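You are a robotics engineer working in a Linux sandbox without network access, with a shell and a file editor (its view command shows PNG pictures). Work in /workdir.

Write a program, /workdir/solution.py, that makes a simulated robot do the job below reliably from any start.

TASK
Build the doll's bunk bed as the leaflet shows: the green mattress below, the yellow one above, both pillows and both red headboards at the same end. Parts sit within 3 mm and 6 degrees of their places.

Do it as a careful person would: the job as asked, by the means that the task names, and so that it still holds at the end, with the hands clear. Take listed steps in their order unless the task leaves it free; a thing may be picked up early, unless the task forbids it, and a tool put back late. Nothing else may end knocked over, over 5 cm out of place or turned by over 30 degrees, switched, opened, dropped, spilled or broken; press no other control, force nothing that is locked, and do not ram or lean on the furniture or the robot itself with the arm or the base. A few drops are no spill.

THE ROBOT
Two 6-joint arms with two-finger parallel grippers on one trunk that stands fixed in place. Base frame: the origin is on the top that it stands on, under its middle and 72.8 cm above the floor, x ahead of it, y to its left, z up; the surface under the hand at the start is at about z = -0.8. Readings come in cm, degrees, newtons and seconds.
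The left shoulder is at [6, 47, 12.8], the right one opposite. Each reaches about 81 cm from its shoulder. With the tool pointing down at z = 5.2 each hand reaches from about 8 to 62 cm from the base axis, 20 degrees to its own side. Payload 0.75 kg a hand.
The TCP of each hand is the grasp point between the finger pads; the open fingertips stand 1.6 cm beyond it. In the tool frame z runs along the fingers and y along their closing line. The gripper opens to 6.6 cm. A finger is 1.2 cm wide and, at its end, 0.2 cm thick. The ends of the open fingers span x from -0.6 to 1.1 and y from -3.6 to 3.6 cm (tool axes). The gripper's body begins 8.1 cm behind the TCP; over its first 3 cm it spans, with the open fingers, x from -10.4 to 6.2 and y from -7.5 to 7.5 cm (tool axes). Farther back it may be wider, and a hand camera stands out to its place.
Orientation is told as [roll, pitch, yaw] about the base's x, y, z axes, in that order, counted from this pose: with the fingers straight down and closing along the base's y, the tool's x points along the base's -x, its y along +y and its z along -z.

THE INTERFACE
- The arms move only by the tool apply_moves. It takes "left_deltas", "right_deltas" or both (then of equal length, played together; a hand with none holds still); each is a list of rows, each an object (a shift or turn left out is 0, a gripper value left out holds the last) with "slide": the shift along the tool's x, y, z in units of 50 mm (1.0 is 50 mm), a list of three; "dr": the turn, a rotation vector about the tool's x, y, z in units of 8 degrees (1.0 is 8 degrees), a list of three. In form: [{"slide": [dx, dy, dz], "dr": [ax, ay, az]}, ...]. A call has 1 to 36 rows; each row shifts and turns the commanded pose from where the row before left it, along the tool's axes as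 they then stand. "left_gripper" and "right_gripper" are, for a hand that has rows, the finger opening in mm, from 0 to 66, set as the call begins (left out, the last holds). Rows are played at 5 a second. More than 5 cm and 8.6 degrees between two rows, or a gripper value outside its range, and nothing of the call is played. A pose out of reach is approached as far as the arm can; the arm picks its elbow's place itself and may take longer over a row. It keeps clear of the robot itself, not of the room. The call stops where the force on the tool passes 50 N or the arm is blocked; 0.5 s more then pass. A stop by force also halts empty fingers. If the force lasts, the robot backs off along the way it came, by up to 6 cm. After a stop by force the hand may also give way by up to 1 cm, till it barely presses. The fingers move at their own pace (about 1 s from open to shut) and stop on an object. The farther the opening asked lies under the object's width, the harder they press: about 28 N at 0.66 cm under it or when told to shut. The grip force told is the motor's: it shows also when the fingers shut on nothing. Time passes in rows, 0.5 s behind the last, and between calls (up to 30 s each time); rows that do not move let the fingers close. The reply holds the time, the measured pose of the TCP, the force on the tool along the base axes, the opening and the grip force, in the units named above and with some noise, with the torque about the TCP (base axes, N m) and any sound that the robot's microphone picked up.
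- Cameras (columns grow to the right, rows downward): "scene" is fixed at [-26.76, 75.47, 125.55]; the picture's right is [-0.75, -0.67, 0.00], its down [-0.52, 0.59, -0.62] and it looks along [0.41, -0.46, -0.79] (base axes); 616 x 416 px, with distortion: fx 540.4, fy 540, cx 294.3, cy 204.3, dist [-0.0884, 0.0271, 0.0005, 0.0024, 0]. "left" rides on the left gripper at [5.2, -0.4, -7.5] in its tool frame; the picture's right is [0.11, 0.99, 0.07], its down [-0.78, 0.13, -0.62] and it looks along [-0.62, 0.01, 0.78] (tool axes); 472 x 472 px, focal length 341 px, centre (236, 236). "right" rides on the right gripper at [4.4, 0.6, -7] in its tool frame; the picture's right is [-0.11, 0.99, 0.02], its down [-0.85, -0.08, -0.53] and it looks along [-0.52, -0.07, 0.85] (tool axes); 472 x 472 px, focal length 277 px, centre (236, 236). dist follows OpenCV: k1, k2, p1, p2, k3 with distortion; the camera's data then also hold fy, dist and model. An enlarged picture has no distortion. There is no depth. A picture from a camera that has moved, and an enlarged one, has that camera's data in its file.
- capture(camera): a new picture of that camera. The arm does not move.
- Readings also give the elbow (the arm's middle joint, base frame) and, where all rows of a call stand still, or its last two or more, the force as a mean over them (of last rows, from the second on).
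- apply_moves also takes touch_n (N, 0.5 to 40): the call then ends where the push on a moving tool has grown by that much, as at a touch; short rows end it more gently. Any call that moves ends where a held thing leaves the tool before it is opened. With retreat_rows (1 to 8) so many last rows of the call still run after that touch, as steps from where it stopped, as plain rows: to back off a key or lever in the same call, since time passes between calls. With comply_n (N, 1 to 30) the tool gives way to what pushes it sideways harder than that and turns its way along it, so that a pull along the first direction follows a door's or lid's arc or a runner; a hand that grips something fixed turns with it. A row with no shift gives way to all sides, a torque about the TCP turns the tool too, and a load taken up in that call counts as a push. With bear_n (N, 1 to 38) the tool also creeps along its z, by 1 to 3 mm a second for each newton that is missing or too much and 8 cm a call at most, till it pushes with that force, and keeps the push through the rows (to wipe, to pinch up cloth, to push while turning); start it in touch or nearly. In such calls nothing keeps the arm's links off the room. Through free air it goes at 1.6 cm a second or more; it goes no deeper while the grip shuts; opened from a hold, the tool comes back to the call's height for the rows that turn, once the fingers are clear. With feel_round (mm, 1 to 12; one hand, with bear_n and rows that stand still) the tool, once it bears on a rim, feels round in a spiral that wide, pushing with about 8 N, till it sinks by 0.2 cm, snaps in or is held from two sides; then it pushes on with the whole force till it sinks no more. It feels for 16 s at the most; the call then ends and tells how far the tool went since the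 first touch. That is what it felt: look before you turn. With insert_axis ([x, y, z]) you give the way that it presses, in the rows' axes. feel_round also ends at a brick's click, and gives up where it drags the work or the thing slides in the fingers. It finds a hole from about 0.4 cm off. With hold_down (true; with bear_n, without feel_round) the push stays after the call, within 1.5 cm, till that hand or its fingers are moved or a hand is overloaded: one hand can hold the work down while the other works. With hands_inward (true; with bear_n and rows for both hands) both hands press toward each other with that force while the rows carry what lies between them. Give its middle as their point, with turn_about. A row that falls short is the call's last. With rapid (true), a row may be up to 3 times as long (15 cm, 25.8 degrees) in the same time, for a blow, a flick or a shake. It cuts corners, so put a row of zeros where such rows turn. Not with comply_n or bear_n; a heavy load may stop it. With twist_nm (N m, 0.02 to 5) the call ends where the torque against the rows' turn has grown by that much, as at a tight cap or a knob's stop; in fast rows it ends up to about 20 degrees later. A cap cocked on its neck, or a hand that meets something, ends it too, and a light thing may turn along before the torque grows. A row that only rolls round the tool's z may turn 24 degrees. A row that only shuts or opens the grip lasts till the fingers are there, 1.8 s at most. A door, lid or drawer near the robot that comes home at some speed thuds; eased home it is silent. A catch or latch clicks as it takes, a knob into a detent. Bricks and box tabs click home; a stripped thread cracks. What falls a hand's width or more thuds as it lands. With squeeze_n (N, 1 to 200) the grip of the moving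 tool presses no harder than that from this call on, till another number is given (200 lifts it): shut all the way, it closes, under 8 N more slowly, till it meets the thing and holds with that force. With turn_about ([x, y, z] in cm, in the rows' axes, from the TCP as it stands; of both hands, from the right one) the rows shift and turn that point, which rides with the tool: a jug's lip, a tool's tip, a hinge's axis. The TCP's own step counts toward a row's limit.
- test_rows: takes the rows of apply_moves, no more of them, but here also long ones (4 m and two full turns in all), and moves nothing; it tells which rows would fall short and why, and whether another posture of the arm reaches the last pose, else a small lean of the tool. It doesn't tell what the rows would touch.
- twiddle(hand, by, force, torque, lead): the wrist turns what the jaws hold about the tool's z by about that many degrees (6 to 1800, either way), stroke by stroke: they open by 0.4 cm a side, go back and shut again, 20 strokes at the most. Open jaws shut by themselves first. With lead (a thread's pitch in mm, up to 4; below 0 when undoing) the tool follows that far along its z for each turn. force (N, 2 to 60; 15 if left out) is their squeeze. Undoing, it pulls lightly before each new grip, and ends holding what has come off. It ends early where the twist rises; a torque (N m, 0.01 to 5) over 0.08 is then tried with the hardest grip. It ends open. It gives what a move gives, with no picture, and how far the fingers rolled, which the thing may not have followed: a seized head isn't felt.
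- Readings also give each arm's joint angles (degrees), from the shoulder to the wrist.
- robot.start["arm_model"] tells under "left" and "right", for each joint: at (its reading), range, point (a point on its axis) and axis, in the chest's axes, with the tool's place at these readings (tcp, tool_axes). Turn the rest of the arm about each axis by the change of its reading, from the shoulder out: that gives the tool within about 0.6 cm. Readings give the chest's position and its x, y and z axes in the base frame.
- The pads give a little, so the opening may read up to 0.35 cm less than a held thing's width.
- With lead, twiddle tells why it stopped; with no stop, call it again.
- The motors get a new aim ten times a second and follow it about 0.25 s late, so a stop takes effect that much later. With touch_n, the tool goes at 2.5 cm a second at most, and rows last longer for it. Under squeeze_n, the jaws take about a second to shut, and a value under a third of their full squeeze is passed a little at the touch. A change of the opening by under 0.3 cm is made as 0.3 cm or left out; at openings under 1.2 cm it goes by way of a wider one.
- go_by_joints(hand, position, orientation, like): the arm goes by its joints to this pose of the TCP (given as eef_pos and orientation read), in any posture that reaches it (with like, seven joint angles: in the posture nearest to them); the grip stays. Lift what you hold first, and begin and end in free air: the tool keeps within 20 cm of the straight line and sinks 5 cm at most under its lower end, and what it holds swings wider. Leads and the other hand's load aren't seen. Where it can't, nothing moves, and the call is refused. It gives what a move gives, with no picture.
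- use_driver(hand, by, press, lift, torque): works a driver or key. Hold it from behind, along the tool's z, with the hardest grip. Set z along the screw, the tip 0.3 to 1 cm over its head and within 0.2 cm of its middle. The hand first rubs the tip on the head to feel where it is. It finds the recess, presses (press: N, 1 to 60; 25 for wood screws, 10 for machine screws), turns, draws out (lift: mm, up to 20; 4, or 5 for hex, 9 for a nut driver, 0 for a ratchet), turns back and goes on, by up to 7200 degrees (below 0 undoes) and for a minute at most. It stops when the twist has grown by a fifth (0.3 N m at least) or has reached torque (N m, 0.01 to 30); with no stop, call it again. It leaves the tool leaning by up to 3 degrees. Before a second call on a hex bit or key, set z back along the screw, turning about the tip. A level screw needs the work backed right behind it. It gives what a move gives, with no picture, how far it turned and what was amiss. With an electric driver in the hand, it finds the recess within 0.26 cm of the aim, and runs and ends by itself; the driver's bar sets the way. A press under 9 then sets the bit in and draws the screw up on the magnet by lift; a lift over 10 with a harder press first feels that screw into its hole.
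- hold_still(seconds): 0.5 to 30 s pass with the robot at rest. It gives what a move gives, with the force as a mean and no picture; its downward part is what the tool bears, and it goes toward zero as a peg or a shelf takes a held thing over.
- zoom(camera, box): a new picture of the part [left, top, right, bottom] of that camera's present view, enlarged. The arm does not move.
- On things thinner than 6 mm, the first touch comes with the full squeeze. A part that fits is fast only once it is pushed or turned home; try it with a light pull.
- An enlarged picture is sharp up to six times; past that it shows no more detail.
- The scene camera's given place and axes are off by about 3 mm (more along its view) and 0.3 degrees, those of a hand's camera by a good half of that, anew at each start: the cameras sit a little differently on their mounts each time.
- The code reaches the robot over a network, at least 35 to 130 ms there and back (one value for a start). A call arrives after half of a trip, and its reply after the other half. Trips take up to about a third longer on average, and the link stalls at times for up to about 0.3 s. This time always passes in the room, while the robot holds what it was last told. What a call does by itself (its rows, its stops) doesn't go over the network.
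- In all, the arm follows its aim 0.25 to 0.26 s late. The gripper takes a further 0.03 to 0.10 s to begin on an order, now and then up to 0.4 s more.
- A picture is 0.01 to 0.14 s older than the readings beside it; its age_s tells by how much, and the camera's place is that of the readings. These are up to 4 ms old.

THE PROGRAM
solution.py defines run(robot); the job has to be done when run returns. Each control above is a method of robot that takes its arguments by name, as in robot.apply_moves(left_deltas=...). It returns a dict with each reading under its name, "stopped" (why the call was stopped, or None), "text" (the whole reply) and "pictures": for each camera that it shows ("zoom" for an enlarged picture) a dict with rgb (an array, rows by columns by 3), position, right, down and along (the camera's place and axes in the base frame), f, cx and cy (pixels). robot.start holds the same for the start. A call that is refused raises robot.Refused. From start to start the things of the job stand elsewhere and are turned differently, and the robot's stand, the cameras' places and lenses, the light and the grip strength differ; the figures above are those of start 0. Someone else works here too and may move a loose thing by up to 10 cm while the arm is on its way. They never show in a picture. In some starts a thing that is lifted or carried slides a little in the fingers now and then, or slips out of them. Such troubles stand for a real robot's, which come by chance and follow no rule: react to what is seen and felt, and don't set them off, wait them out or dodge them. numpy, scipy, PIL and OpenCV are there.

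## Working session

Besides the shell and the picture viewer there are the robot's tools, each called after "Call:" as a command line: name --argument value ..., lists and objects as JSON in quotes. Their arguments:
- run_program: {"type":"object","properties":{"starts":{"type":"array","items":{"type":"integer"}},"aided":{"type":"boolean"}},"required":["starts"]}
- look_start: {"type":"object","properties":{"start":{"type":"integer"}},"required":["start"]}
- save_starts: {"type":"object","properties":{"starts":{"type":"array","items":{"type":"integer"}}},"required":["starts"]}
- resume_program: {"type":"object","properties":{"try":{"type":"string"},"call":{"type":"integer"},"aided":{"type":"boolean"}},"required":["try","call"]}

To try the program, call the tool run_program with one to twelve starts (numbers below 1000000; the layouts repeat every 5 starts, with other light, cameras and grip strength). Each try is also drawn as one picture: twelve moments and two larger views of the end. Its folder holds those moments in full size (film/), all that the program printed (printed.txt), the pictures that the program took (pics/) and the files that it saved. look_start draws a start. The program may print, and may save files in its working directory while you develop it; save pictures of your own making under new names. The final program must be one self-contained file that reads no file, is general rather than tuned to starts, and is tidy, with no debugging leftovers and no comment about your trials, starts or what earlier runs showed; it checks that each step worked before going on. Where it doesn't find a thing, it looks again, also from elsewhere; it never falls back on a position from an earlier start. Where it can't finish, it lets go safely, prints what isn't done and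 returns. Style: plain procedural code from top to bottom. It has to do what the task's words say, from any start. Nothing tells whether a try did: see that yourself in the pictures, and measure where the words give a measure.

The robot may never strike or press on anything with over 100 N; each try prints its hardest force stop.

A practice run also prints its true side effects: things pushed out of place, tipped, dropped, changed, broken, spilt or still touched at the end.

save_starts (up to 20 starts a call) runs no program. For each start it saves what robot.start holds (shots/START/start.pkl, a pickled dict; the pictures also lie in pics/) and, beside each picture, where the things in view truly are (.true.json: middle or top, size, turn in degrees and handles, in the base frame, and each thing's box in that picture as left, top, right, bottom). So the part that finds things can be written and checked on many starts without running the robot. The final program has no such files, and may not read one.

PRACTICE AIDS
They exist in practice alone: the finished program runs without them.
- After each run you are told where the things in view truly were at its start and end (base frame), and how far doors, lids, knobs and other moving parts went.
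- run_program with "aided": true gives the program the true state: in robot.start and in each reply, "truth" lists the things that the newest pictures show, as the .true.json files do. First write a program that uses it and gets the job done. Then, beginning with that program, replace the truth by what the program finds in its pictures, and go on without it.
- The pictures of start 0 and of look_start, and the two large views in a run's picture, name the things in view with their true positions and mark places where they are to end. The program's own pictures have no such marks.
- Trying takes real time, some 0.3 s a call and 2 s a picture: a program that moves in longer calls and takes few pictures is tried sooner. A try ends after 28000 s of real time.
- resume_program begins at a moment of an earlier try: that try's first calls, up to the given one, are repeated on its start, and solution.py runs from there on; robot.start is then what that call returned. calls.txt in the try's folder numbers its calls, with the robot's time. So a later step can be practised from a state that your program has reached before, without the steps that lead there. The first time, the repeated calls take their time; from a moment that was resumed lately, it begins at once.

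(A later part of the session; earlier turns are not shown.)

```bash
cd /workdir && cat src/d_4_work.py
```

```text
# ---------------------------------------------------------------- picking up

APPROACH, SHUT = 3.5, 0.3


def frame_of(job, kind):
    return next(thing for thing in job['things'] if thing['kind'] == kind)


def seat_of(job, step):
    return frame_of(job, step[1])['pose'] @ shift(*np.multiply(step[2], job['size']))


def awkwardness(job, arm, tool, opening, points):
    """How near a tool pose is to the arm's limits and to other things; infinite if it won't do."""
    joints = min(joint_room(arm, tool), joint_room(arm, raised(tool, APPROACH))) if tool[2, 2] < -0.3 else 0
    if joints < 1:
        return np.inf
    boxes = hand_boxes(opening)
    fingers, body = boxes[boxes[:, 5] > -4], boxes[boxes[:, 5] <= -4]
    at_fingers = min(gap(points, fingers, tool), room_left(carry(tool, box_corners(fingers)), job['board'] - 0.2))
    at_body = min(gap(points, body, tool), room_left(carry(tool, box_corners(body)), job['board']))
    if at_fingers < -0.4 or at_body < 0.2:
        return np.inf
    return max(0, 1 - joints / 12) + 2 * max(0, 0.5 - at_fingers) + 2 * max(0, 1.5 - at_body)


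def watcher_points(job, arm, seat):
    """The room that an arm needs to watch a seat: its hand, with a margin, and half of its line of sight."""
    tool = watch_pose(job, arm)
    eye = (tool @ camera_mount(arm))[:3, 3]
    sight = seat[:3, 3] - eye
    return np.vstack([hand_points(tool) + 2 * unit(sight), np.linspace(eye, eye + sight / 2, 12)])


def off_the_ground(job, thing, tool):
    """The tool drawn back till its tips are clear of what the thing rests on."""
    half = width_of(job, thing) / 2 + 0.5
    tips = carry(tool, list(product((PAD - 0.6, PAD + 0.6), (-half, half), [TIP])))
    too_low = max(spots_of(job, thing)[:, 2].min(), job['board']) + 0.05 - tips[:, 2].min()
    return tool @ shift(0, 0, max(too_low, 0) / min(tool[2, 2], -0.3))


def plan_grip(job, thing, seat):
    """The easiest way to hold a thing both where it is and in its seat:
    (cost, arm, its turn as it lies, tool pose in the part, its turn in the seat)."""
    def to_take(tool):
        shallow = off_the_ground(job, thing, tool)
        lost = apart(tool, shallow, 0)
        return lost + awkwardness(job, arm, shallow, min(width + 1.6, 6.6), points) if lost < kind['bite'] + 0.3 else np.inf

    def to_seat(tool):
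        return awkwardness(job, arm, tool, width + 0.5, np.vstack([points, watched[arm['side']]]))

    def options(T, effort):
        tools = [(same, T @ same @ grip) for same in kind['same']]
        rated = [(effort(tool), same, tool) for same, tool in tools if tool[2, 2] < -0.3]
        return [(cost, same, joints_for(arm, tool)) for cost, same, tool in rated if cost < np.inf]

    kind, points, width, plans = KINDS[thing['kind']], obstacles(job, thing), width_of(job, thing), []
    watched = {side: watcher_points(job, other_arm(job, arm), seat) for side, arm in job['arms'].items()}
    for arm, (point, yaw), lean in product(job['arms'].values(), kind['grips'], range(-65, 66, 5)):
        grip = (shift(*np.multiply(point, job['size'])) @ turn(0, 0, yaw) @ DOWN @ turn(0, lean, 0)
                @ shift(-PAD, 0, kind['bite'] - TIP))
        cost, takes = abs(lean + 5) / 25 + max(0, lean - 5, -25 - lean) / 10, options(thing['pose'], to_take)
        for take, put in product(takes, takes and options(seat, to_seat)):
            twist = abs(take[2][5] - put[2][5]) + abs(take[2][3]) + abs(put[2][3]) + abs(put[2][5]) / 4
            plans.append((cost + take[0] + put[0] + twist / 200, arm, take[1], grip, put[1]))
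    return min(plans, key=lambda plan: plan[0], default=None)


def look_closely(job, arm, thing):
    """Updates a loose thing's pose from the hand's camera, or forgets it. True if it is about where it was."""
    before = thing['pose']
    T, score = fit_loose(job, thing, [before], snap(job, arm, spots_of(job, thing)), True)
    if score < 0.6:
        forget(job, thing)
        return False
    thing['pose'] = T
    return apart(T, before, 5) < 1.3


def widest_opening(job, arm, openings, but=None):
    """The first of these openings that the fingers have room for, or else the last."""
    points, tool = obstacles(job, but), tool_pose(arm)
    return next((opening for opening in openings if gap(points, hand_boxes(opening), tool) > 0.5), openings[-1])


def open_wide(job, arm):
    """Opens the fingers as far as there is room, so that they hide little from the camera."""
    opening = widest_opening(job, arm, (6.6, 5.5, 4.5, 3.5, 0))
    if opening > arm['opening'] + 0.4:
        set_grip(job, arm, opening)


def let_go(job, arm, thing):
    """Stops pressing, eases the grip so that the thing doesn't spring away, and draws the open fingers off it."""
    held = max(arm['opening'], width_of(job, thing))
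    opening = widest_opening(job, arm, np.minimum(held + np.array([2.4, 1.8, 1.2, 0.7]), 6.6), thing)
    play(job, arm, [resting_aim(arm)], 1)
    for squeeze in (12, 5, 2):
        play(job, arm, [], 3, squeeze_n=squeeze)
    set_grip(job, arm, opening)
    if arm['opening'] < opening - 0.2:
        set_grip(job, arm, arm['opening'] - 0.05)
    play(job, arm, [], 1, squeeze_n=200)
    move(job, arm, within_reach(arm, tool_pose(arm) @ shift(0, 0, -APPROACH)), pace=1.2, free=False)
    open_wide(job, arm)


def pick_up(job, arm, thing, grip):
    """True once the thing hangs in the fingers."""
    width = width_of(job, thing)
    if not travel(job, arm, thing['pose'] @ grip @ shift(0, 0, -APPROACH)):
        return False
    open_wide(job, arm)
    if not look_closely(job, arm, thing):
        return False
    goal = off_the_ground(job, thing, thing['pose'] @ grip)
    for allowed in (0.2, 0.25, 0.3, 0.4):
        move(job, arm, goal @ shift(0, 0, -2.5), opening=width + 1.6)
        move(job, arm, goal, pace=0.8, free=False)
        miss = apart(tool_pose(arm), goal, 0)
        if miss <= allowed:
            set_grip(job, arm, width - 0.4 if soft(thing) else 0)
        if not allowed < miss < 0.8:
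            break
    if not holds(job, arm, thing):
        let_go(job, arm, thing)
        return False
    thing['grip'], thing['origin'] = inv(thing['pose']) @ tool_pose(arm), thing['pose']
    up = thing['pose'][:3, 2] if thing['pose'][2, 2] > 0.99 else np.array([0, 0, 1])
    move(job, arm, shift(*APPROACH * up) @ tool_pose(arm), pace=0.8)
    return arm['opening'] > SHUT


def put_back(job, arm, thing):
    """Returns the held thing to where it was taken from."""
    thing['pose'] = thing['origin']
    if travel(job, arm, raised(thing['pose'] @ thing['grip'], APPROACH), thing):
        move(job, arm, thing['pose'] @ thing['grip'], pace=0.6, free=False)
    let_go(job, arm, thing)


# ---------------------------------------------------------------- watching the bed


def built(job):
    return [thing for thing in job['things'] if thing['seated']]


def bed_spots(job):
    return np.vstack([spots_of(job, thing) for thing in built(job)])


def top_frame(job):
    """The highest frame of the bed so far, and its shape with the posts that stand."""
    frame = max((thing for thing in built(job) if 'frame' in thing['kind']), key=lambda thing: thing['pose'][2, 3])
    rods = [rod + (inv(frame['pose']) @ post['pose'])[[0, 1, 3, 2, 2], [3, 3, 0, 3, 3]]
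            for post in built(job) if post['kind'] == 'post' for rod in job['shapes']['post']['rods']]
    return frame, dict(job['shapes'][frame['kind']], rods=np.reshape(rods, (-1, 5)))


def follow_bed(job, arm, closer=()):
    """Looks at the whole bed and takes over any shift of it; False if it isn't to be seen."""
    def refit(guess, pictures):
        change = guess @ inv(frame['pose'])
        covers = [(cover, change @ T) for cover, T in covers_for(job, frame)]
        return fit(shape, guess, pictures, (0.3, 0.3, 0.03, 0.15, 0.15, 1.5), 0.5, covers)

    frame, shape = top_frame(job)
    T, score = refit(frame['pose'], [snap(job, arm, bed_spots(job)), *closer])
    if score < 0.55:
        picture, upright = snap(job, arm), shift(*-frame['pose'][:2, 3], 0) @ frame['pose']
        guesses = candidates(shape, [turn(0, 0, yaw) @ upright for yaw in range(-60, 61, 4)], picture, T[:3, 3], 12)
        rough = [refit(guess, [picture])[::-1] for _, guess in guesses + [(score, T)]]
        for _, guess in best_apart(rough, 3, 1, 5):
            close = snap(job, arm, carry(guess @ inv(frame['pose']), bed_spots(job)))
            T, score = max((T, score), refit(guess, [close]), key=lambda pair: pair[1])
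    if score >= 0.55:
        change = shift(*T[:2, 3], frame['pose'][2, 3]) @ turn(0, 0, heading(T[:, 0])) @ inv(frame['pose'])
        job['bed'] = change @ job['bed']
        for thing in built(job):
            thing['pose'] = change @ thing['pose']
    return score >= 0.55


def two_views(job, arm, thing, step):
    """Pictures of a part and its seat from both hands, made to agree by the frame that both show; none if the bed
    isn't to be seen. What the hands disagree by is kept as the arm's bias."""
    (frame, shape), own, seat, around = top_frame(job), job['shapes'][thing['kind']], seat_of(job, step), bed_spots(job)
    around = around[box_distances(own['bounds'], carry(inv(seat), around)).min(1) < 4]
    near, far = (snap(job, each, np.vstack([spots_of(job, thing), carry(seat, own['spots']), around]))
                 for each in (arm, other_arm(job, arm)))
    near['full_tint'] = 0.45
    if not follow_bed(job, other_arm(job, arm), [far]):
        return []
    covers, bias = covers_for(job, frame), shift(*0.8 * arm['bias'])
    T, _ = fit(shape, frame['pose'], [far], (0.04, 0.04, 0.04, 0.2, 0.2, 0.2), 0.15, covers, seat)
    far['camera'] = frame['pose'] @ inv(T) @ far['camera']
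    pictures, covers = [near, snap(job, arm, bed_spots(job))], [(cover, bias @ T) for cover, T in covers]
    T, score = fit(shape, bias @ frame['pose'], pictures, (0.07, 0.07, 0.05, 0.15, 0.15, 0.3), 0.25, covers, seat)
    change = frame['pose'] @ inv(T) if score > 0.5 else inv(bias)
    arm['bias'] = (inv(change) @ seat - seat)[:3, 3]
    near['camera'] = change @ near['camera']
    near['covers'] = [(fingers, change @ tool) for fingers, tool in near['covers']]
    return [near, far]


# ---------------------------------------------------------------- seating


def measure_grip(job, arm, thing, step, in_the_open):
    """Sees how the part sits in the fingers; False if it isn't to be seen in them.
    Only `in_the_open` does enough of it show to tell a large slide."""
    thing['pose'] = tool_pose(arm) @ inv(thing['grip'])
    pictures = holds(job, arm, thing) and two_views(job, arm, thing, step)
    if not pictures:
        return False
    shape, covers, tool = job['shapes'][thing['kind']], covers_for(job, thing), tool_pose(arm)
    T, score = fit(shape, thing['pose'], pictures, (0.3, 0.15, 0.3, 1.5, 4, 1.5), 0.35, covers, tool)
    for enough, swings in ((0.68, (-8, 0, 8)), (0.55, (-32, -24, -16, 16, 24, 32))):
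        if in_the_open and score < enough:
            slides = [tool @ shift(x, 0, z) @ turn(0, swing, 0) @ inv(thing['grip'])
                      for x, z, swing in product((-0.6, 0, 0.6), (-0.5, 0, 0.6), swings)]
            slid, better = best_fit(shape, [T] + slides, pictures, (0.5, 0.15, 0.5, 1.5, 8, 1.5), 0.5, covers, tool)
            T, score = (slid, better) if better > score + 0.05 else (T, score)
    if score < (0.5 if in_the_open else 0.45):
        return False
    grip = inv(T) @ tool
    if soft(thing):
        # Foam bends in the fingers: what is seen counts half, and the tips have to stay over the rails.
        grip = thing['grip'] @ from_six(to_six(inv(thing['grip']) @ grip) / 2)
        grip[2, 3] = max(grip[2, 3], TIP + 1.3)
    thing['pose'], thing['grip'] = T, grip
    return True


def key_offsets(job, thing, seat, T):
    """Where the keys of a part at pose T are from their seated places, along the bed's axes."""
    keys = np.multiply(KINDS[thing['kind']]['keys'], job['size'])
    return (carry(T, keys) - carry(seat, keys)) @ job['bed'][:3, :3]


def way_in(job, step, same=np.eye(4), aside=(0, 0, 0)):
    return [seat_of(job, step) @ shift(*aside) @ T @ same for T in KINDS[step[0]].get('way', ONE_WAY)]


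def ease_in(job, arm, thing, way):
    """Lines the held part up just over its seat and feels its way in; False if it got stuck."""
    def offsets(q):
        return key_offsets(job, thing, way[0], true_tool(arm['side'], arm['errors'], q) @ inv(thing['grip']))

    def height():
        return offsets(arm['q'])[:, 2].mean()

    kind = KINDS[thing['kind']]
    gates, tools = np.multiply(kind['gates'], job['size']), [T @ thing['grip'] for T in way]
    for allowed in np.arange(0.6, 1.7, 0.1):
        move(job, arm, raised(tools[0], gates[0] + 2.2), raised(tools[0], gates[0] + 0.35), pace=1)
        aside = offsets(sunk(arm, height() - gates[0]))[:, :2]
        if not holds(job, arm, thing):
            return False
        if norm(aside / kind['play'], axis=1).max() < allowed:
            break
    else:
        return False
    for gate in gates:
        for _ in range(2):
            sink(job, arm, max(height() - gate, 0) + (kind['probe'] or 0.5))
            if not kind['probe'] or height() < gate - 0.25:
                break
        else:
            return False
    move(job, arm, *tools[1:-1], raised(tools[-1], -0.25), pace=0.35, free=False)
    return True


def seat_part(job, arm, thing, step, same):
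    """Carries the held part to its seat and lowers it in. True once it is in, still held."""
    def over_seat(height, ahead=0):
        return way_in(job, step, same, (0, ahead, kind['gates'][0] + height))[0] @ thing['grip']

    def well_held():
        """A part that has swung far in the fingers is better taken anew, if it is easy to put down."""
        return (measure_grip(job, arm, thing, step, True)
                and joint_room(arm, way_in(job, step, same)[-1] @ thing['grip']) > -3
                and (kind['holder'] or norm(to_six(inv(as_taken) @ thing['grip'])[3:]) < 12))

    def is_in():
        return soft(thing) or (measure_grip(job, arm, thing, step, False) and key_offsets(
            job, thing, seat_of(job, step) @ same, thing['pose'])[:, 2].max() < 0.5 * kind['gates'][-1])

    kind, as_taken = KINDS[thing['kind']], thing['grip']
    if not holds(job, arm, thing) or not follow_bed(job, other_arm(job, arm)):
        return False
    for attempt in range(24):
        if attempt % 6 == 0 and not (travel(job, arm, over_seat(2.5, kind.get('stand_off', 0)), thing) and well_held()):
            return False
        move(job, arm, over_seat(2.5), over_seat(0.7), pace=1)
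        if not well_held():
            return False
        dither = min(0.02 * attempt, 0.14) * turn(0, 0, 137 * attempt)[:3, 0] * (1, 0.5, 0)
        if ease_in(job, arm, thing, way_in(job, step, same, dither)) and is_in():
            return True
        move(job, arm, raised(tool_pose(arm), 1.5), pace=1, free=False)
    return False


def sits_right(job, arm, thing, step, same):
    """Whether a part that was let go is in its seat, by a second look if need be. One that is gone is forgotten."""
    shape, seen = job['shapes'][thing['kind']], False
    for _ in range(2):
        pictures, seat = two_views(job, arm, thing, step), seat_of(job, step) @ same
        if pictures:
            T, score = best_fit(shape, [thing['pose'], seat], pictures, (0.3, 0.3, 0.3, 2, 2, 2), 0.5,
                                covers_for(job, thing))
            if score > 0.5:
                thing['pose'], offsets, seen = T, key_offsets(job, thing, seat, T), True
                aside, above = (0.3, 0.4) if soft(thing) else (0.45, 0.25)
                if norm(offsets.mean(0) / (aside, aside, 0.22)) < 1 and offsets[:, 2].max() < above:
                    return True
        move(job, arm, within_reach(arm, raised(tool_pose(arm), 4)))
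        open_wide(job, arm)
    if not seen:
        forget(job, thing)
    return False


def posts_stand(job):
    """Looks from both sides whether the posts are still in their holes, and forgets those that aren't."""
    pictures = [snap(job, arm, bed_spots(job)) for arm in job['arms'].values()
                if stand_by(job, arm) and follow_bed(job, arm)]
    for post in [thing for thing in built(job) if thing['kind'] == 'post']:
        scores = [fit(job['shapes']['post'], post['pose'], [picture], (0.15, 0.15, 0.05, 1, 1, 1), 0.3,
                      covers_for(job, post))[1] for picture in pictures]
        if scores and np.mean(scores) < 0.42:
            forget(job, post)
    return not missing(job, 'post')


def try_step(job, step):
    """One go at a step of the leaflet."""
    def loose():
        return [thing for thing in job['things'] if thing['kind'] == step[0] and not thing['seated']]

    if step[0] == 'upper frame' and not posts_stand(job):
        return
    search(job, step[0])
    plans = [(plan, thing) for thing in loose() if (plan := plan_grip(job, thing, way_in(job, step)[-1]))]
    if not plans:
        for thing in loose():
            forget(job, thing)
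        return
    (_, arm, lying, grip, same), thing = min(plans, key=lambda pair: pair[0][0] - 9 * ('grip' in pair[1]))
    thing['pose'] = thing['pose'] @ lying
    if not stand_by(job, other_arm(job, arm)) or not pick_up(job, arm, thing, grip):
        return
    if seat_part(job, arm, thing, step, same):
        let_go(job, arm, thing)
        if sits_right(job, arm, thing, step, same):
            thing['seated'], thing['pose'] = step, seat_of(job, step)
    elif arm['opening'] > SHUT:
        put_back(job, arm, thing)
    else:
        thing['pose'] = tool_pose(arm) @ inv(thing['grip'])
        forget(job, thing)
        let_go(job, arm, thing)


def steps_left(job):
    return [step for step in STEPS if not any(thing['seated'] == step for thing in job['things'])]


def run(robot):
    job = start_job(robot)
    arms = list(job['arms'].values())
    if not any(calibrate(job, order) for order in (arms, arms[::-1], arms)):
        print('Not done: the lower frame was not found, so nothing was built.')
        return
    survey(job, [kind for kind in KINDS if kind != 'lower frame'], BOARD_PLACES, (0, 1), False, 0.7)
    tried = []
    while steps_left(job) and tried.count(steps_left(job)[0]) < 8:
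        tried.append(steps_left(job)[0])
        try_step(job, tried[-1])
    for arm in arms:
        stand_by(job, arm)
    if steps_left(job):
        print('Not done:', ', '.join(step[0] for step in steps_left(job)))
```

```bash
cd /workdir && cat src/c_vision.py src/d_1_space.py
```

```text
# ---------------------------------------------------------------- seeing


def camera_pose(shot):
    u, _, vt = np.linalg.svd(np.column_stack([shot['right'], shot['down'], shot['along']]))
    return pose(u @ vt, shot['position'])


def make_picture(shot, camera, covers=()):
    """A picture with its camera's true pose; covers are the (shape, pose) pairs that may hide things,
    full_tint is the share of a thing that has to be of the right colour."""
    rgb = cv2.GaussianBlur(shot['rgb'].astype(np.float32), (0, 0), 0.9)
    grey = rgb.mean(2)
    tone = np.dstack([grey, 0.8 * (rgb[..., 0] - rgb[..., 2]), 1.6 * (rgb[..., 1] - grey)])
    return {'rgb': rgb, 'tone': tone, 'camera': camera, 'f': shot['f'], 'covers': list(covers), 'full_tint': 0.85,
            'centre': np.array([shot['cx'], shot['cy']]) - 0.5, 'size': np.array(grey.shape[::-1])}


def project(picture, points):
    seen = (points - picture['camera'][:3, 3]) @ picture['camera'][:3, :3]
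    return seen[..., :2] / np.maximum(seen[..., 2:], 1e-3) * picture['f'] + picture['centre']


def pixels_per_cm(picture, points):
    return picture['f'] / np.median(norm(points - picture['camera'][:3, 3], axis=1))


def in_frame(picture, pixels):
    return ((pixels > 3) & (pixels < picture['size'] - 4)).all(-1)


def colour_match(colour, rgb):
    """From 0 to 1: how well these pixels can be of that colour."""
    red, green, blue = np.moveaxis(np.log(rgb + 6), -1, 0)
    redness, warmth, greenness = red - green, red - blue, green - (red + blue) / 2
    margins = {'wood': (warmth - 0.36, redness + 0.05, 0.8 - redness, green - blue - 0.12),
               'yellow': (redness + warmth / 2 - 0.17, warmth - 0.34, 0.45 - redness, greenness + 0.02),
               'green': (0.14 - redness - warmth / 2, greenness - 0.03, green - blue + 0.02),
               'red': (redness - 0.48, redness - greenness - 0.55),
               'white': (0.5 - warmth, warmth + 0.27, 0.22 - greenness, green - 3.9)}[colour]
    return np.clip(0.5 + np.min(margins, 0) / 0.08, 0, 1)


def hidden_by(shape, eye, points):
    """Which points the shape hides from the eye, all in the shape's frame."""
    ways = eye - points + 1e-9
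    boxes, slack = shape['boxes'], 0.6 * shape['boxes'][:, 6:] + 0.01
    a = (boxes[:, 0:6:2] + slack - points[:, None]) / ways[:, None]
    b = (boxes[:, 1:6:2] - slack - points[:, None]) / ways[:, None]
    enter, leave = np.minimum(a, b).max(2), np.maximum(a, b).min(2)
    hidden = ((leave > enter) & (leave > 0) & (enter < 1)).any(1)
    for x, y, radius, z0, z1 in shape['rods']:
        off, flat = points[:, :2] - (x, y), (ways[:, :2] ** 2).sum(1)
        nearest = -(off * ways[:, :2]).sum(1) / flat
        half = np.sqrt(np.maximum(nearest ** 2 - ((off ** 2).sum(1) - (radius - 0.02) ** 2) / flat, 0))
        a, b = (z0 + 0.01 - points[:, 2]) / ways[:, 2], (z1 - 0.01 - points[:, 2]) / ways[:, 2]
        enter, leave = np.maximum(nearest - half, np.minimum(a, b)), np.minimum(nearest + half, np.maximum(a, b))
        hidden |= (leave > enter) & (leave > 0) & (enter < 1)
    return hidden


def visible(picture, points, covers):
    shown = in_frame(picture, project(picture, points))
    for shape, T in covers + picture['covers']:
        back = inv(T)
        shown[shown] = ~hidden_by(shape, carry(back, picture['camera'][:3, 3]), carry(back, points[shown]))
    return shown


def outline(shape, eye):
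    """The edges that face the eye, a row for each point: place, direction, and 1 if on the silhouette."""
    core, way, a, b = (shape['edges'][:, i:i + 3] for i in (0, 3, 6, 9))
    view, rounding = unit(eye - core), shape['edges'][:, 12:]
    facing = np.array([(a * view).sum(1), (b * view).sum(1)])
    crease = facing.min(0) > 0
    way = way * np.sign((np.cross(way, view) * (a + b)).sum(1))[:, None]
    out = unit(np.where(crease[:, None], a + b, np.cross(way, view)))
    keep = np.where(crease, (facing.min(0) > 0.12) & (rounding[:, 0] < 0.2), facing.max(0) > 0)
    rows = [np.c_[core + out * rounding, way, ~crease][keep]]
    rings = [hole for hole in shape['holes'] if unit(eye - hole[:3])[2] > 0.25]
    for x, y, radius, z0, z1 in shape['rods']:
        towards = eye[:2] - (x, y)
        graze = np.degrees(np.arccos(min(1, radius / norm(towards))))
        for sign in (-1, 1):
            flank = (x, y) + radius * turn(0, 0, heading(towards) + sign * graze)[:2, 0]
            rows.append([(*flank, z, 0, 0, sign, 1) for z in spaced(z0 + 0.1, z1 - 0.1, 0.18)])
        if radius > 0.5:
            rings += [np.array([x, y, z, radius]) for z in (z0, z1)]
    return np.vstack(rows + [np.c_[ring[:3] + RING * ring[3], RING_WAY, np.zeros(len(RING))] for ring in rings])


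def seen_edges(shape, T, picture, covers, every=1):
    """The edge points that the picture should show: places, pixels, outward normals, silhouette flags."""
    rows = outline(shape, carry(inv(T), picture['camera'][:3, 3]))[::every]
    rows = rows[visible(picture, carry(T, rows[:, :3]), [(shape, T)] + covers)]
    points = carry(T, rows[:, :3])
    pixels = project(picture, points)
    along = unit(project(picture, carry(T, rows[:, :3] + 0.01 * rows[:, 3:6])) - pixels)
    return points, pixels, along[:, ::-1] * (-1, 1), rows[:, 6] > 0


def rarity(normals):
    """Weights that make the short sides of an outline count nearly as much as the long ones."""
    direction = np.round(heading(normals.T) / 22.5).astype(int) % 16
    count = np.bincount(direction, minlength=16)
    return 1 / np.sqrt(count + np.roll(count, 1) + np.roll(count, -1) + 4)[direction]


def nearby_edges(picture, pixels, normals, reach):
    """The three strongest edges along each normal: their offsets in pixels and their strengths."""
    line = pixels[:, None] + normals[:, None] * np.arange(-reach - 1, reach + 2)[:, None]
    profile = np.mean([cv2.remap(picture['tone'], (line + side * normals[:, None, ::-1] * (-1, 1)).astype(np.float32),
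                                 None, cv2.INTER_LINEAR, borderMode=cv2.BORDER_REPLICATE)
                       for side in (-2.7, -0.9, 0.9, 2.7)], 0)
    slope = norm(profile[:, 2:] - profile[:, :-2], axis=2) / 2
    middle = slope[:, 1:-1]
    peaks = middle * ((middle >= slope[:, :-2]) & (middle > slope[:, 2:]) & (middle > 2))
    best, row = np.argsort(-peaks, 1)[:, :3], np.arange(len(pixels))[:, None]
    a, b, c = (slope[row, best + i] for i in range(3))
    offsets = best + 1 - reach + np.clip(0.5 * (a - c) / np.minimum(a - 2 * b + c, -1e-6), -0.5, 0.5)
    return offsets, peaks[row, best]


def agreement(shape, T, pictures, covers):
    """From 0 to 1: how well the pictures show the shape's edges and colours at this pose."""
    hits, weights, matches = [0], [1.0], {}
    for picture in pictures:
        points, pixels, normals, rim = seen_edges(shape, T, picture, covers)
        if len(points) <= 5:
            continue
        slack = max(1.0, shape['slack'] * pixels_per_cm(picture, points))
        offsets, strengths = nearby_edges(picture, pixels, normals, int(2 * slack) + 2)
        clear = np.clip((strengths - 1.5) / np.where(rim, 4, 1.5)[:, None], 0, 1)
        clear *= np.minimum(2.5 * strengths / (strengths[:, :1] + 1e-9), 1)
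        hits.extend((clear * (np.abs(offsets) < slack)).max(1))
        weights.extend(rarity(normals) * np.where(rim, 1, 0.4))
        spots = carry(T, shape['spots'])
        shown = visible(picture, spots, [(shape, T)] + covers)
        u, v = project(picture, spots[shown]).round().astype(int).T
        for colour in set(shape['colours'][shown]):
            rgb = picture['rgb'][v, u][shape['colours'][shown] == colour]
            matches.setdefault(colour, []).extend(colour_match(colour, rgb))
    shares = [np.sqrt(len(match)) for match in matches.values()]
    tint = np.dot(shares, [np.mean(match) for match in matches.values()]) / (sum(shares) + 1e-9)
    headboard = np.mean(matches.get('red', []) + [0, 1])
    return np.average(hits, weights=weights) * min(tint / pictures[0]['full_tint'], 0.7 + 0.7 * headboard, 1)


def fit(shape, guess, pictures, spread, reach=0.5, covers=(), about=None):
    """Fits a shape's edges to pictures, from up to `reach` off. `spread` tells how far the guess may be wrong
    along and round the axes of `about`. Gives the pose and its agreement with the pictures."""
    about = shift(*carry(guess, shape['middle'])) if about is None else about
    six, stiffness, covers, T = np.zeros(6), 1 / np.square(spread), list(covers), guess
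    for reach in [r for r in (reach, 0.6 * reach, 0.35 * reach) if r > 0.1] + [0.1, 0.08]:
        sightings = []
        for picture in pictures:
            points, pixels, normals, rim = seen_edges(shape, T, picture, covers)
            if len(points) > 5:
                span = max(4, int(reach * pixels_per_cm(picture, points)))
                offsets, strengths = nearby_edges(picture, pixels, normals, span)
                weights = np.minimum(strengths / 8, 1) * np.sqrt(strengths / (strengths[:, :1] + 1e-9))
                sightings.append((picture, carry(inv(T), points), pixels, normals, span, offsets,
                                  weights * np.where(rim, 1, 0.4)[:, None]))
        for width in (0.6, 0.45, 0.3, 0.2):
            hessian, pull = np.diag(stiffness), -stiffness * six
            for picture, own, pixels, normals, span, offsets, weights in sightings:
                points, sigma = carry(T, own), max(0.8, span * width)
                misses = offsets - ((project(picture, points) - pixels) * normals).sum(1)[:, None]
                likely = weights * np.exp(-0.5 * (misses / sigma) ** 2)
                seen = carry(inv(picture['camera']), points)
                slope = np.c_[normals, -(normals * seen[:, :2]).sum(1) / seen[:, 2]] * picture['f'] / seen[:, 2:]
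                slope = slope @ picture['camera'][:3, :3].T @ about[:3, :3]
                J = np.c_[slope, np.radians(np.cross(carry(inv(about), points) - six[:3], slope))]
                weighted = J.T * (0.3 * likely.max(1) / sigma ** 2)
                hessian = hessian + weighted @ J
                pull = pull + weighted @ misses[np.arange(len(own)), likely.argmax(1)]
            six = six + np.linalg.solve(hessian, pull)
            T = about @ from_six(six) @ inv(about) @ guess
    return T, agreement(shape, T, pictures, covers)


def search_maps(picture):
    """Maps of the nearness of edges, one for each of eight directions."""
    if 'maps' not in picture:
        dx, dy = (cv2.Sobel(picture['tone'], -1, i, 1 - i, scale=1 / 8) for i in (1, 0))
        maps = []
        for c, s, _ in RING[:8]:
            strength = np.clip((norm(c * dx + s * dy, axis=2) - 1.3 * norm(c * dy - s * dx, axis=2) - 2) / 6, 0, 1)
            maps.append(cv2.GaussianBlur(cv2.dilate(strength.astype(np.float32), np.ones((5, 5))), (0, 0), 1.3))
        picture['maps'] = {'edges': np.array(maps)}
        for colour in ('wood', 'yellow', 'green', 'red', 'white'):
            picture['maps'][colour] = cv2.blur(colour_match(colour, picture['rgb']), (3, 3))
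    return picture['maps']


def sweep(shape, T, picture, shifts):
    """Roughly how well the shape at T matches the picture after each of these shifts."""
    maps = search_maps(picture)

    def look_up(points, aside=0):
        pixels = project(picture, points + shifts[:, None]) + aside
        pixels = np.clip(pixels, 0, picture['size'] - 1).round().astype(int)
        return pixels[..., 1], pixels[..., 0]

    points, _, normals, rim = seen_edges(shape, T, picture, [], 1 + len(shape['edges']) // 250)
    points, normals = points[rim], normals[rim]
    every = 1 + len(shape['spots']) // 150
    spots, colours = carry(T, shape['spots'][::every]), shape['colours'][::every]
    shown = visible(picture, spots, [(shape, T)])
    if len(points) < 20 or shown.sum() < 8:
        return np.zeros(len(shifts))
    direction = np.round(heading(normals.T) / 22.5).astype(int) % 8
    aside, main = 0.25 * pixels_per_cm(picture, points) * normals, maps[shape['colours'][0]]
    contrast = main[look_up(points, -aside)] - main[look_up(points, aside)]
    edges = np.average(0.6 * maps['edges'][(direction, *look_up(points))] + 0.4 * contrast, 1, rarity(normals))
    patches = [maps[colour][look_up(spots[shown & (colours == colour)])] for colour in set(colours[shown])]
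    return edges * np.average([patch.mean(1) for patch in patches], 0, [np.sqrt(patch.shape[1]) for patch in patches])


def apart(T, other, lever):
    """How far two poses are apart; a turn counts as its way at the end of this lever."""
    return norm((T - other)[:3, 3]) + lever * norm((T - other)[:3, :3], axis=0).max()


def best_apart(scored, count, gap, lever):
    """The best of these (score, pose) pairs, none of them closer than `gap` to a better one."""
    chosen = []
    for score, T in sorted(scored, key=lambda pair: -pair[0]):
        if len(chosen) < count and all(apart(T, other, lever) > gap for _, other in chosen):
            chosen.append((score, T))
    return chosen


def candidates(shape, stances, picture, middle, radius, allowed=lambda T: True):
    """Likely poses of a shape within `radius` of a place; stances are its poses over the origin."""
    steps = spaced(-3, 3, 0.4)
    shifts = np.array([(x, y, 0) for x in steps for y in steps])
    tiles = 6 * np.arange(-np.ceil(radius / 6 - 0.5), np.ceil(radius / 6 - 0.5) + 1)
    main_colour, scored = search_maps(picture)[shape['colours'][0]], []
    for x, y in product(middle[0] + tiles, middle[1] + tiles):
        poses = [shift(x, y, 0) @ stance for stance in stances]
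        areas = [cv2.contourArea(cv2.convexHull(np.float32(project(picture, carry(T, shape['spots']))))) for T in poses]
        for T, area in zip(poses, areas):
            pixels = project(picture, carry(T, shape['spots'][::len(shape['spots']) // 20]) + shifts[::4, None])
            u, v = np.moveaxis(np.clip(pixels, 0, picture['size'] - 1).astype(int), -1, 0)
            if (main_colour[v, u] * in_frame(picture, pixels)).mean(1).max() > 0.45:
                # Seen edge-on, a shape also matches a mere piece of the real thing.
                scores = sweep(shape, T, picture, shifts) * (area / max(areas)) ** 0.25
                for _ in range(2):
                    best = scores.argmax()
                    scored.append((scores[best], shift(*shifts[best]) @ T))
                    scores = scores * (norm(shifts - shifts[best], axis=1) > 1.5)
    return best_apart([(score, T) for score, T in scored if score > 0.22 and allowed(T)], 20, 1.0, 0.8)


def best_fit(shape, guesses, pictures, *settings):
    return max((fit(shape, guess, pictures, *settings) for guess in guesses), key=lambda pair: pair[1])


# ---------------------------------------------------------------- room to move in

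DOWN = turn(0, 180, 0)
TALLEST, HOLDERS = 16.0, 1.8
PAD, TIP = 0.25, 1.6
FINGER_CUTS = (0, 0.6, 1.3, 2.1, 3, 4, 4.9, 9.7)


def finger_shape(opening):
    """The fingers and their rail as stacked boxes in the tool frame."""
    boxes = []
    for near, far in zip(FINGER_CUTS, FINGER_CUTS[1:]):
        back = 0.2 * near + 0.8 * far
        half, thick = min(0.6 + 0.34 * back, 2.9), min(0.2 + 0.39 * back, 2.9)
        boxes += [(PAD - half, PAD + half, y, y + thick, TIP - far, TIP - near, 0)
                  for y in (opening / 2, -opening / 2 - thick)]
    return {'boxes': np.array(boxes + [(-1.9, 1.9, -7.5, 7.5, -10.6, -7.4, 0)]), 'rods': ()}


def hand_boxes(opening):
    """The fingers, the camera, the bracket opposite it and the wrist."""
    return np.vstack([finger_shape(opening)['boxes'], (2.5, 6.8, -2, 2, -9, -5.7, 0),
                      (-10.5, -2.5, -3, 3, -14.5, -9, 0), (-4, 4, -4, 4, -23, -10.6, 0)])


def box_corners(boxes):
    return np.array([corner for box in boxes for corner in product(box[0:2], box[2:4], box[4:6])])


def hand_points(tool):
    boxes = hand_boxes(6.6)
    return carry(tool, [point for box in boxes for point in product(*np.linspace(box[0:6:2], box[1:6:2], 3).T)])


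def room_left(points, floor):
    """Distance of points from the floor, the robot's trunk and what stands behind the board."""
    x, y, z = points.T
    return min((z - floor).min(), (np.hypot(x, y) - 7).min(), (46 + 0.6 * z - x).min())


def free_aloft(arm, tool):
    points = carry(tool, box_corners(hand_boxes(6.6)))
    return joint_room(arm, tool) > 2 and room_left(points, TALLEST) > 2


def viewpoint(arm, target, distance, yaw, lean=0.0, side=0.0):
    """The tool pose that shows a target clear of the fingers, from `lean` off the vertical towards `side`."""
    mount = camera_mount(arm)
    tips = carry(inv(mount), (0.6, 0, 1.6))
    sight = mount[:3, :3] @ unit(np.array([tips[0] / tips[2], 0.6 * tips[1] / tips[2] - 0.2 * arm['pixels'] / arm['f'], 1]))
    axis = np.cross(sight, (0, 0, 1))
    R = turn(0, 0, side) @ turn(0, lean, 0) @ turn(0, 0, yaw - side) @ DOWN
    R = (R @ turn(*unit(axis) * np.degrees(np.arcsin(norm(axis)))))[:3, :3]
    return pose(R, target - R @ (distance * sight + mount[:3, 3]))


def snap(job, arm, points=()):
    """A picture from a hand's camera, enlarged round those of these points that it can see."""
    side, width, points = arm['side'], arm['pixels'], np.reshape(points, (-1, 3))
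    fingers = [(finger_shape(each['opening']), tool_pose(each)) for each in job['arms'].values()]
    view = {'camera': tool_pose(arm) @ camera_mount(arm), 'f': arm['f'], 'centre': width / 2, 'size': width,
            'covers': fingers}
    pixels = project(view, points[visible(view, points, [])])
    if len(pixels) < 2:
        shot = job['robot'].capture(camera=side)['pictures'][side]
    else:
        half = int(np.clip(0.53 * np.ptp(pixels, axis=0).max() + 12, width / 10, width / 2))
        u, v = np.clip((pixels.min(0) + pixels.max(0)) / 2, half, width - half).astype(int).tolist()
        shot = job['robot'].zoom(camera=side, box=[u - half, v - half, u + half, v + half])['pictures']['zoom']
    arm['q'] = inverse(side, camera_pose(shot) @ inv(arm['mount']))
    return make_picture(shot, tool_pose(arm) @ camera_mount(arm), fingers)


def other_arm(job, arm):
    return job['arms']['left' if arm['side'] == 'right' else 'right']


def spots_of(job, thing):
    return carry(thing['pose'], job['shapes'][thing['kind']]['spots'])


def obstacles(job, but=None):
    return np.vstack([spots_of(job, thing) for thing in job['things'] if thing is not but])


def gap(points, boxes, T):
    """The least distance of these points from boxes at pose T, 3 cm at most."""
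    points = carry(inv(T), points)
    near = ((points > boxes[:, 0:6:2].min(0) - 3) & (points < boxes[:, 1:6:2].max(0) + 3)).all(1)
    return box_distances(boxes, points[near]).min(initial=3)


def within_reach(arm, tool):
    """The pose drawn in towards the shoulder as far as the arm needs."""
    inward = unit((SHOULDER[arm['side']] - tool[:3, 3]) * (1, 1, 0))
    for distance in np.arange(0, 12, 0.5):
        if joint_room(arm, shift(*distance * inward) @ tool) > 1:
            return shift(*distance * inward) @ tool
    return tool


def route(job, arm, goal, held):
    """The stops of the lowest way to a pose that is clear for the tool and the part that it holds."""
    side, start = arm['side'], tool_pose(arm)
    points = np.vstack([obstacles(job, held), hand_points(tool_pose(other_arm(job, arm)))])
    bodies = [(hand_boxes(arm['opening']), np.eye(4))]
    if held:
        bodies.append((job['shapes'][held['kind']]['bounds'], inv(held['grip'])))

    def clearance(tool):
        return min(min(gap(points, boxes, tool @ T),
                       room_left(carry(tool @ T, box_corners(boxes)), job['board'] + HOLDERS)) for boxes, T in bodies)

    def shortfall(stops):
        """By how much the way comes closer to anything than its ends make necessary."""
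        worst = 0
        for a, b in zip(stops, stops[1:]):
            qa, qb = joints_for(arm, a), joints_for(arm, b)
            count = int(max(norm(b[:3, 3] - a[:3, 3]) / 1.5, np.abs(qb - qa).max() / 8)) + 1
            for share in np.arange(1, count + 1) / count:
                tool = true_tool(side, arm['errors'], inverse(side, between(side, qa, qb, share)))
                wanted = min([1.2] + [room - 0.15 + 0.2 * norm(tool[:2, 3] - end[:2, 3]) for end, room in ends])
                worst = max(worst, wanted - clearance(tool), -0.3 * (joint_room(arm, tool) + 2))
                if worst > best[0]:
                    return worst
        return worst

    ends, best = [(end, clearance(end)) for end in (start, goal)], (np.inf, [goal])
    halfway = between(side, arm['q'], joints_for(arm, goal), 0.5)
    for extra, corner in product((0, 1.5, 3, 5, 7, 10, 13, 16), (None, (start, goal), (goal, start))):
        height = max(start[2, 3], goal[2, 3]) + extra
        stops = [within_reach(arm, raised(end, height - end[2, 3])) for end in (start, goal)]
        if corner:
            stops.insert(1, within_reach(arm, pose(halfway[:3, :3], (corner[0][0, 3], corner[1][1, 3], height))))
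        short = shortfall([start] + stops + [goal])
        if short < best[0]:
            best = (short, [stop for stop in stops if min(norm((stop - end)[:3, 3]) for end, _ in ends) > 0.3] + [goal])
        if short <= 0:
            break
    return best[1]


def width_of(job, thing):
    return KINDS[thing['kind']]['width'] * job['size']


def soft(thing):
    return KINDS[thing['kind']] is MATTRESS


def holds(job, arm, thing):
    """Whether the fingers stand as they would on this thing. Foam is too soft to be felt: it has to be seen."""
    squashed = width_of(job, thing) - arm['opening']
    return 0 < squashed < 0.9 if soft(thing) else arm['squeeze'] > 2 and -0.2 < squashed < 0.32


def parked(arm):
    sign = np.sign(SHOULDER[arm['side']][1])
    return shift(24, 36 * sign, 28) @ turn(0, 0, -40 * sign) @ DOWN


def travel(job, arm, goal, held=None):
    """Takes the tool to a pose. The other arm makes way, and a mere twitch of the held part doesn't end the trip."""
    other = other_arm(job, arm)
    for _ in range(5):
        if move(job, arm, *route(job, arm, goal, held), pace=2.5 if held else 4):
            return True
        if 'other arm' in job['reply']:
            move(job, other, *route(job, other, parked(other), None))
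        elif 'left the tool' not in job['reply'] or held and not holds(job, arm, held):
            break
    return False


def watch_pose(job, arm):
    """Where an arm waits on its own side while it watches the bed, as far to the front as there is room."""
    for side in np.sign(SHOULDER[arm['side']][1]) * np.arange(142, 100, -8):
        view = viewpoint(arm, job['bed'][:3, 3] + (0, 0, 5), 38, side + 180, 55, side)
        if free_aloft(arm, view):
            break
    return view
```

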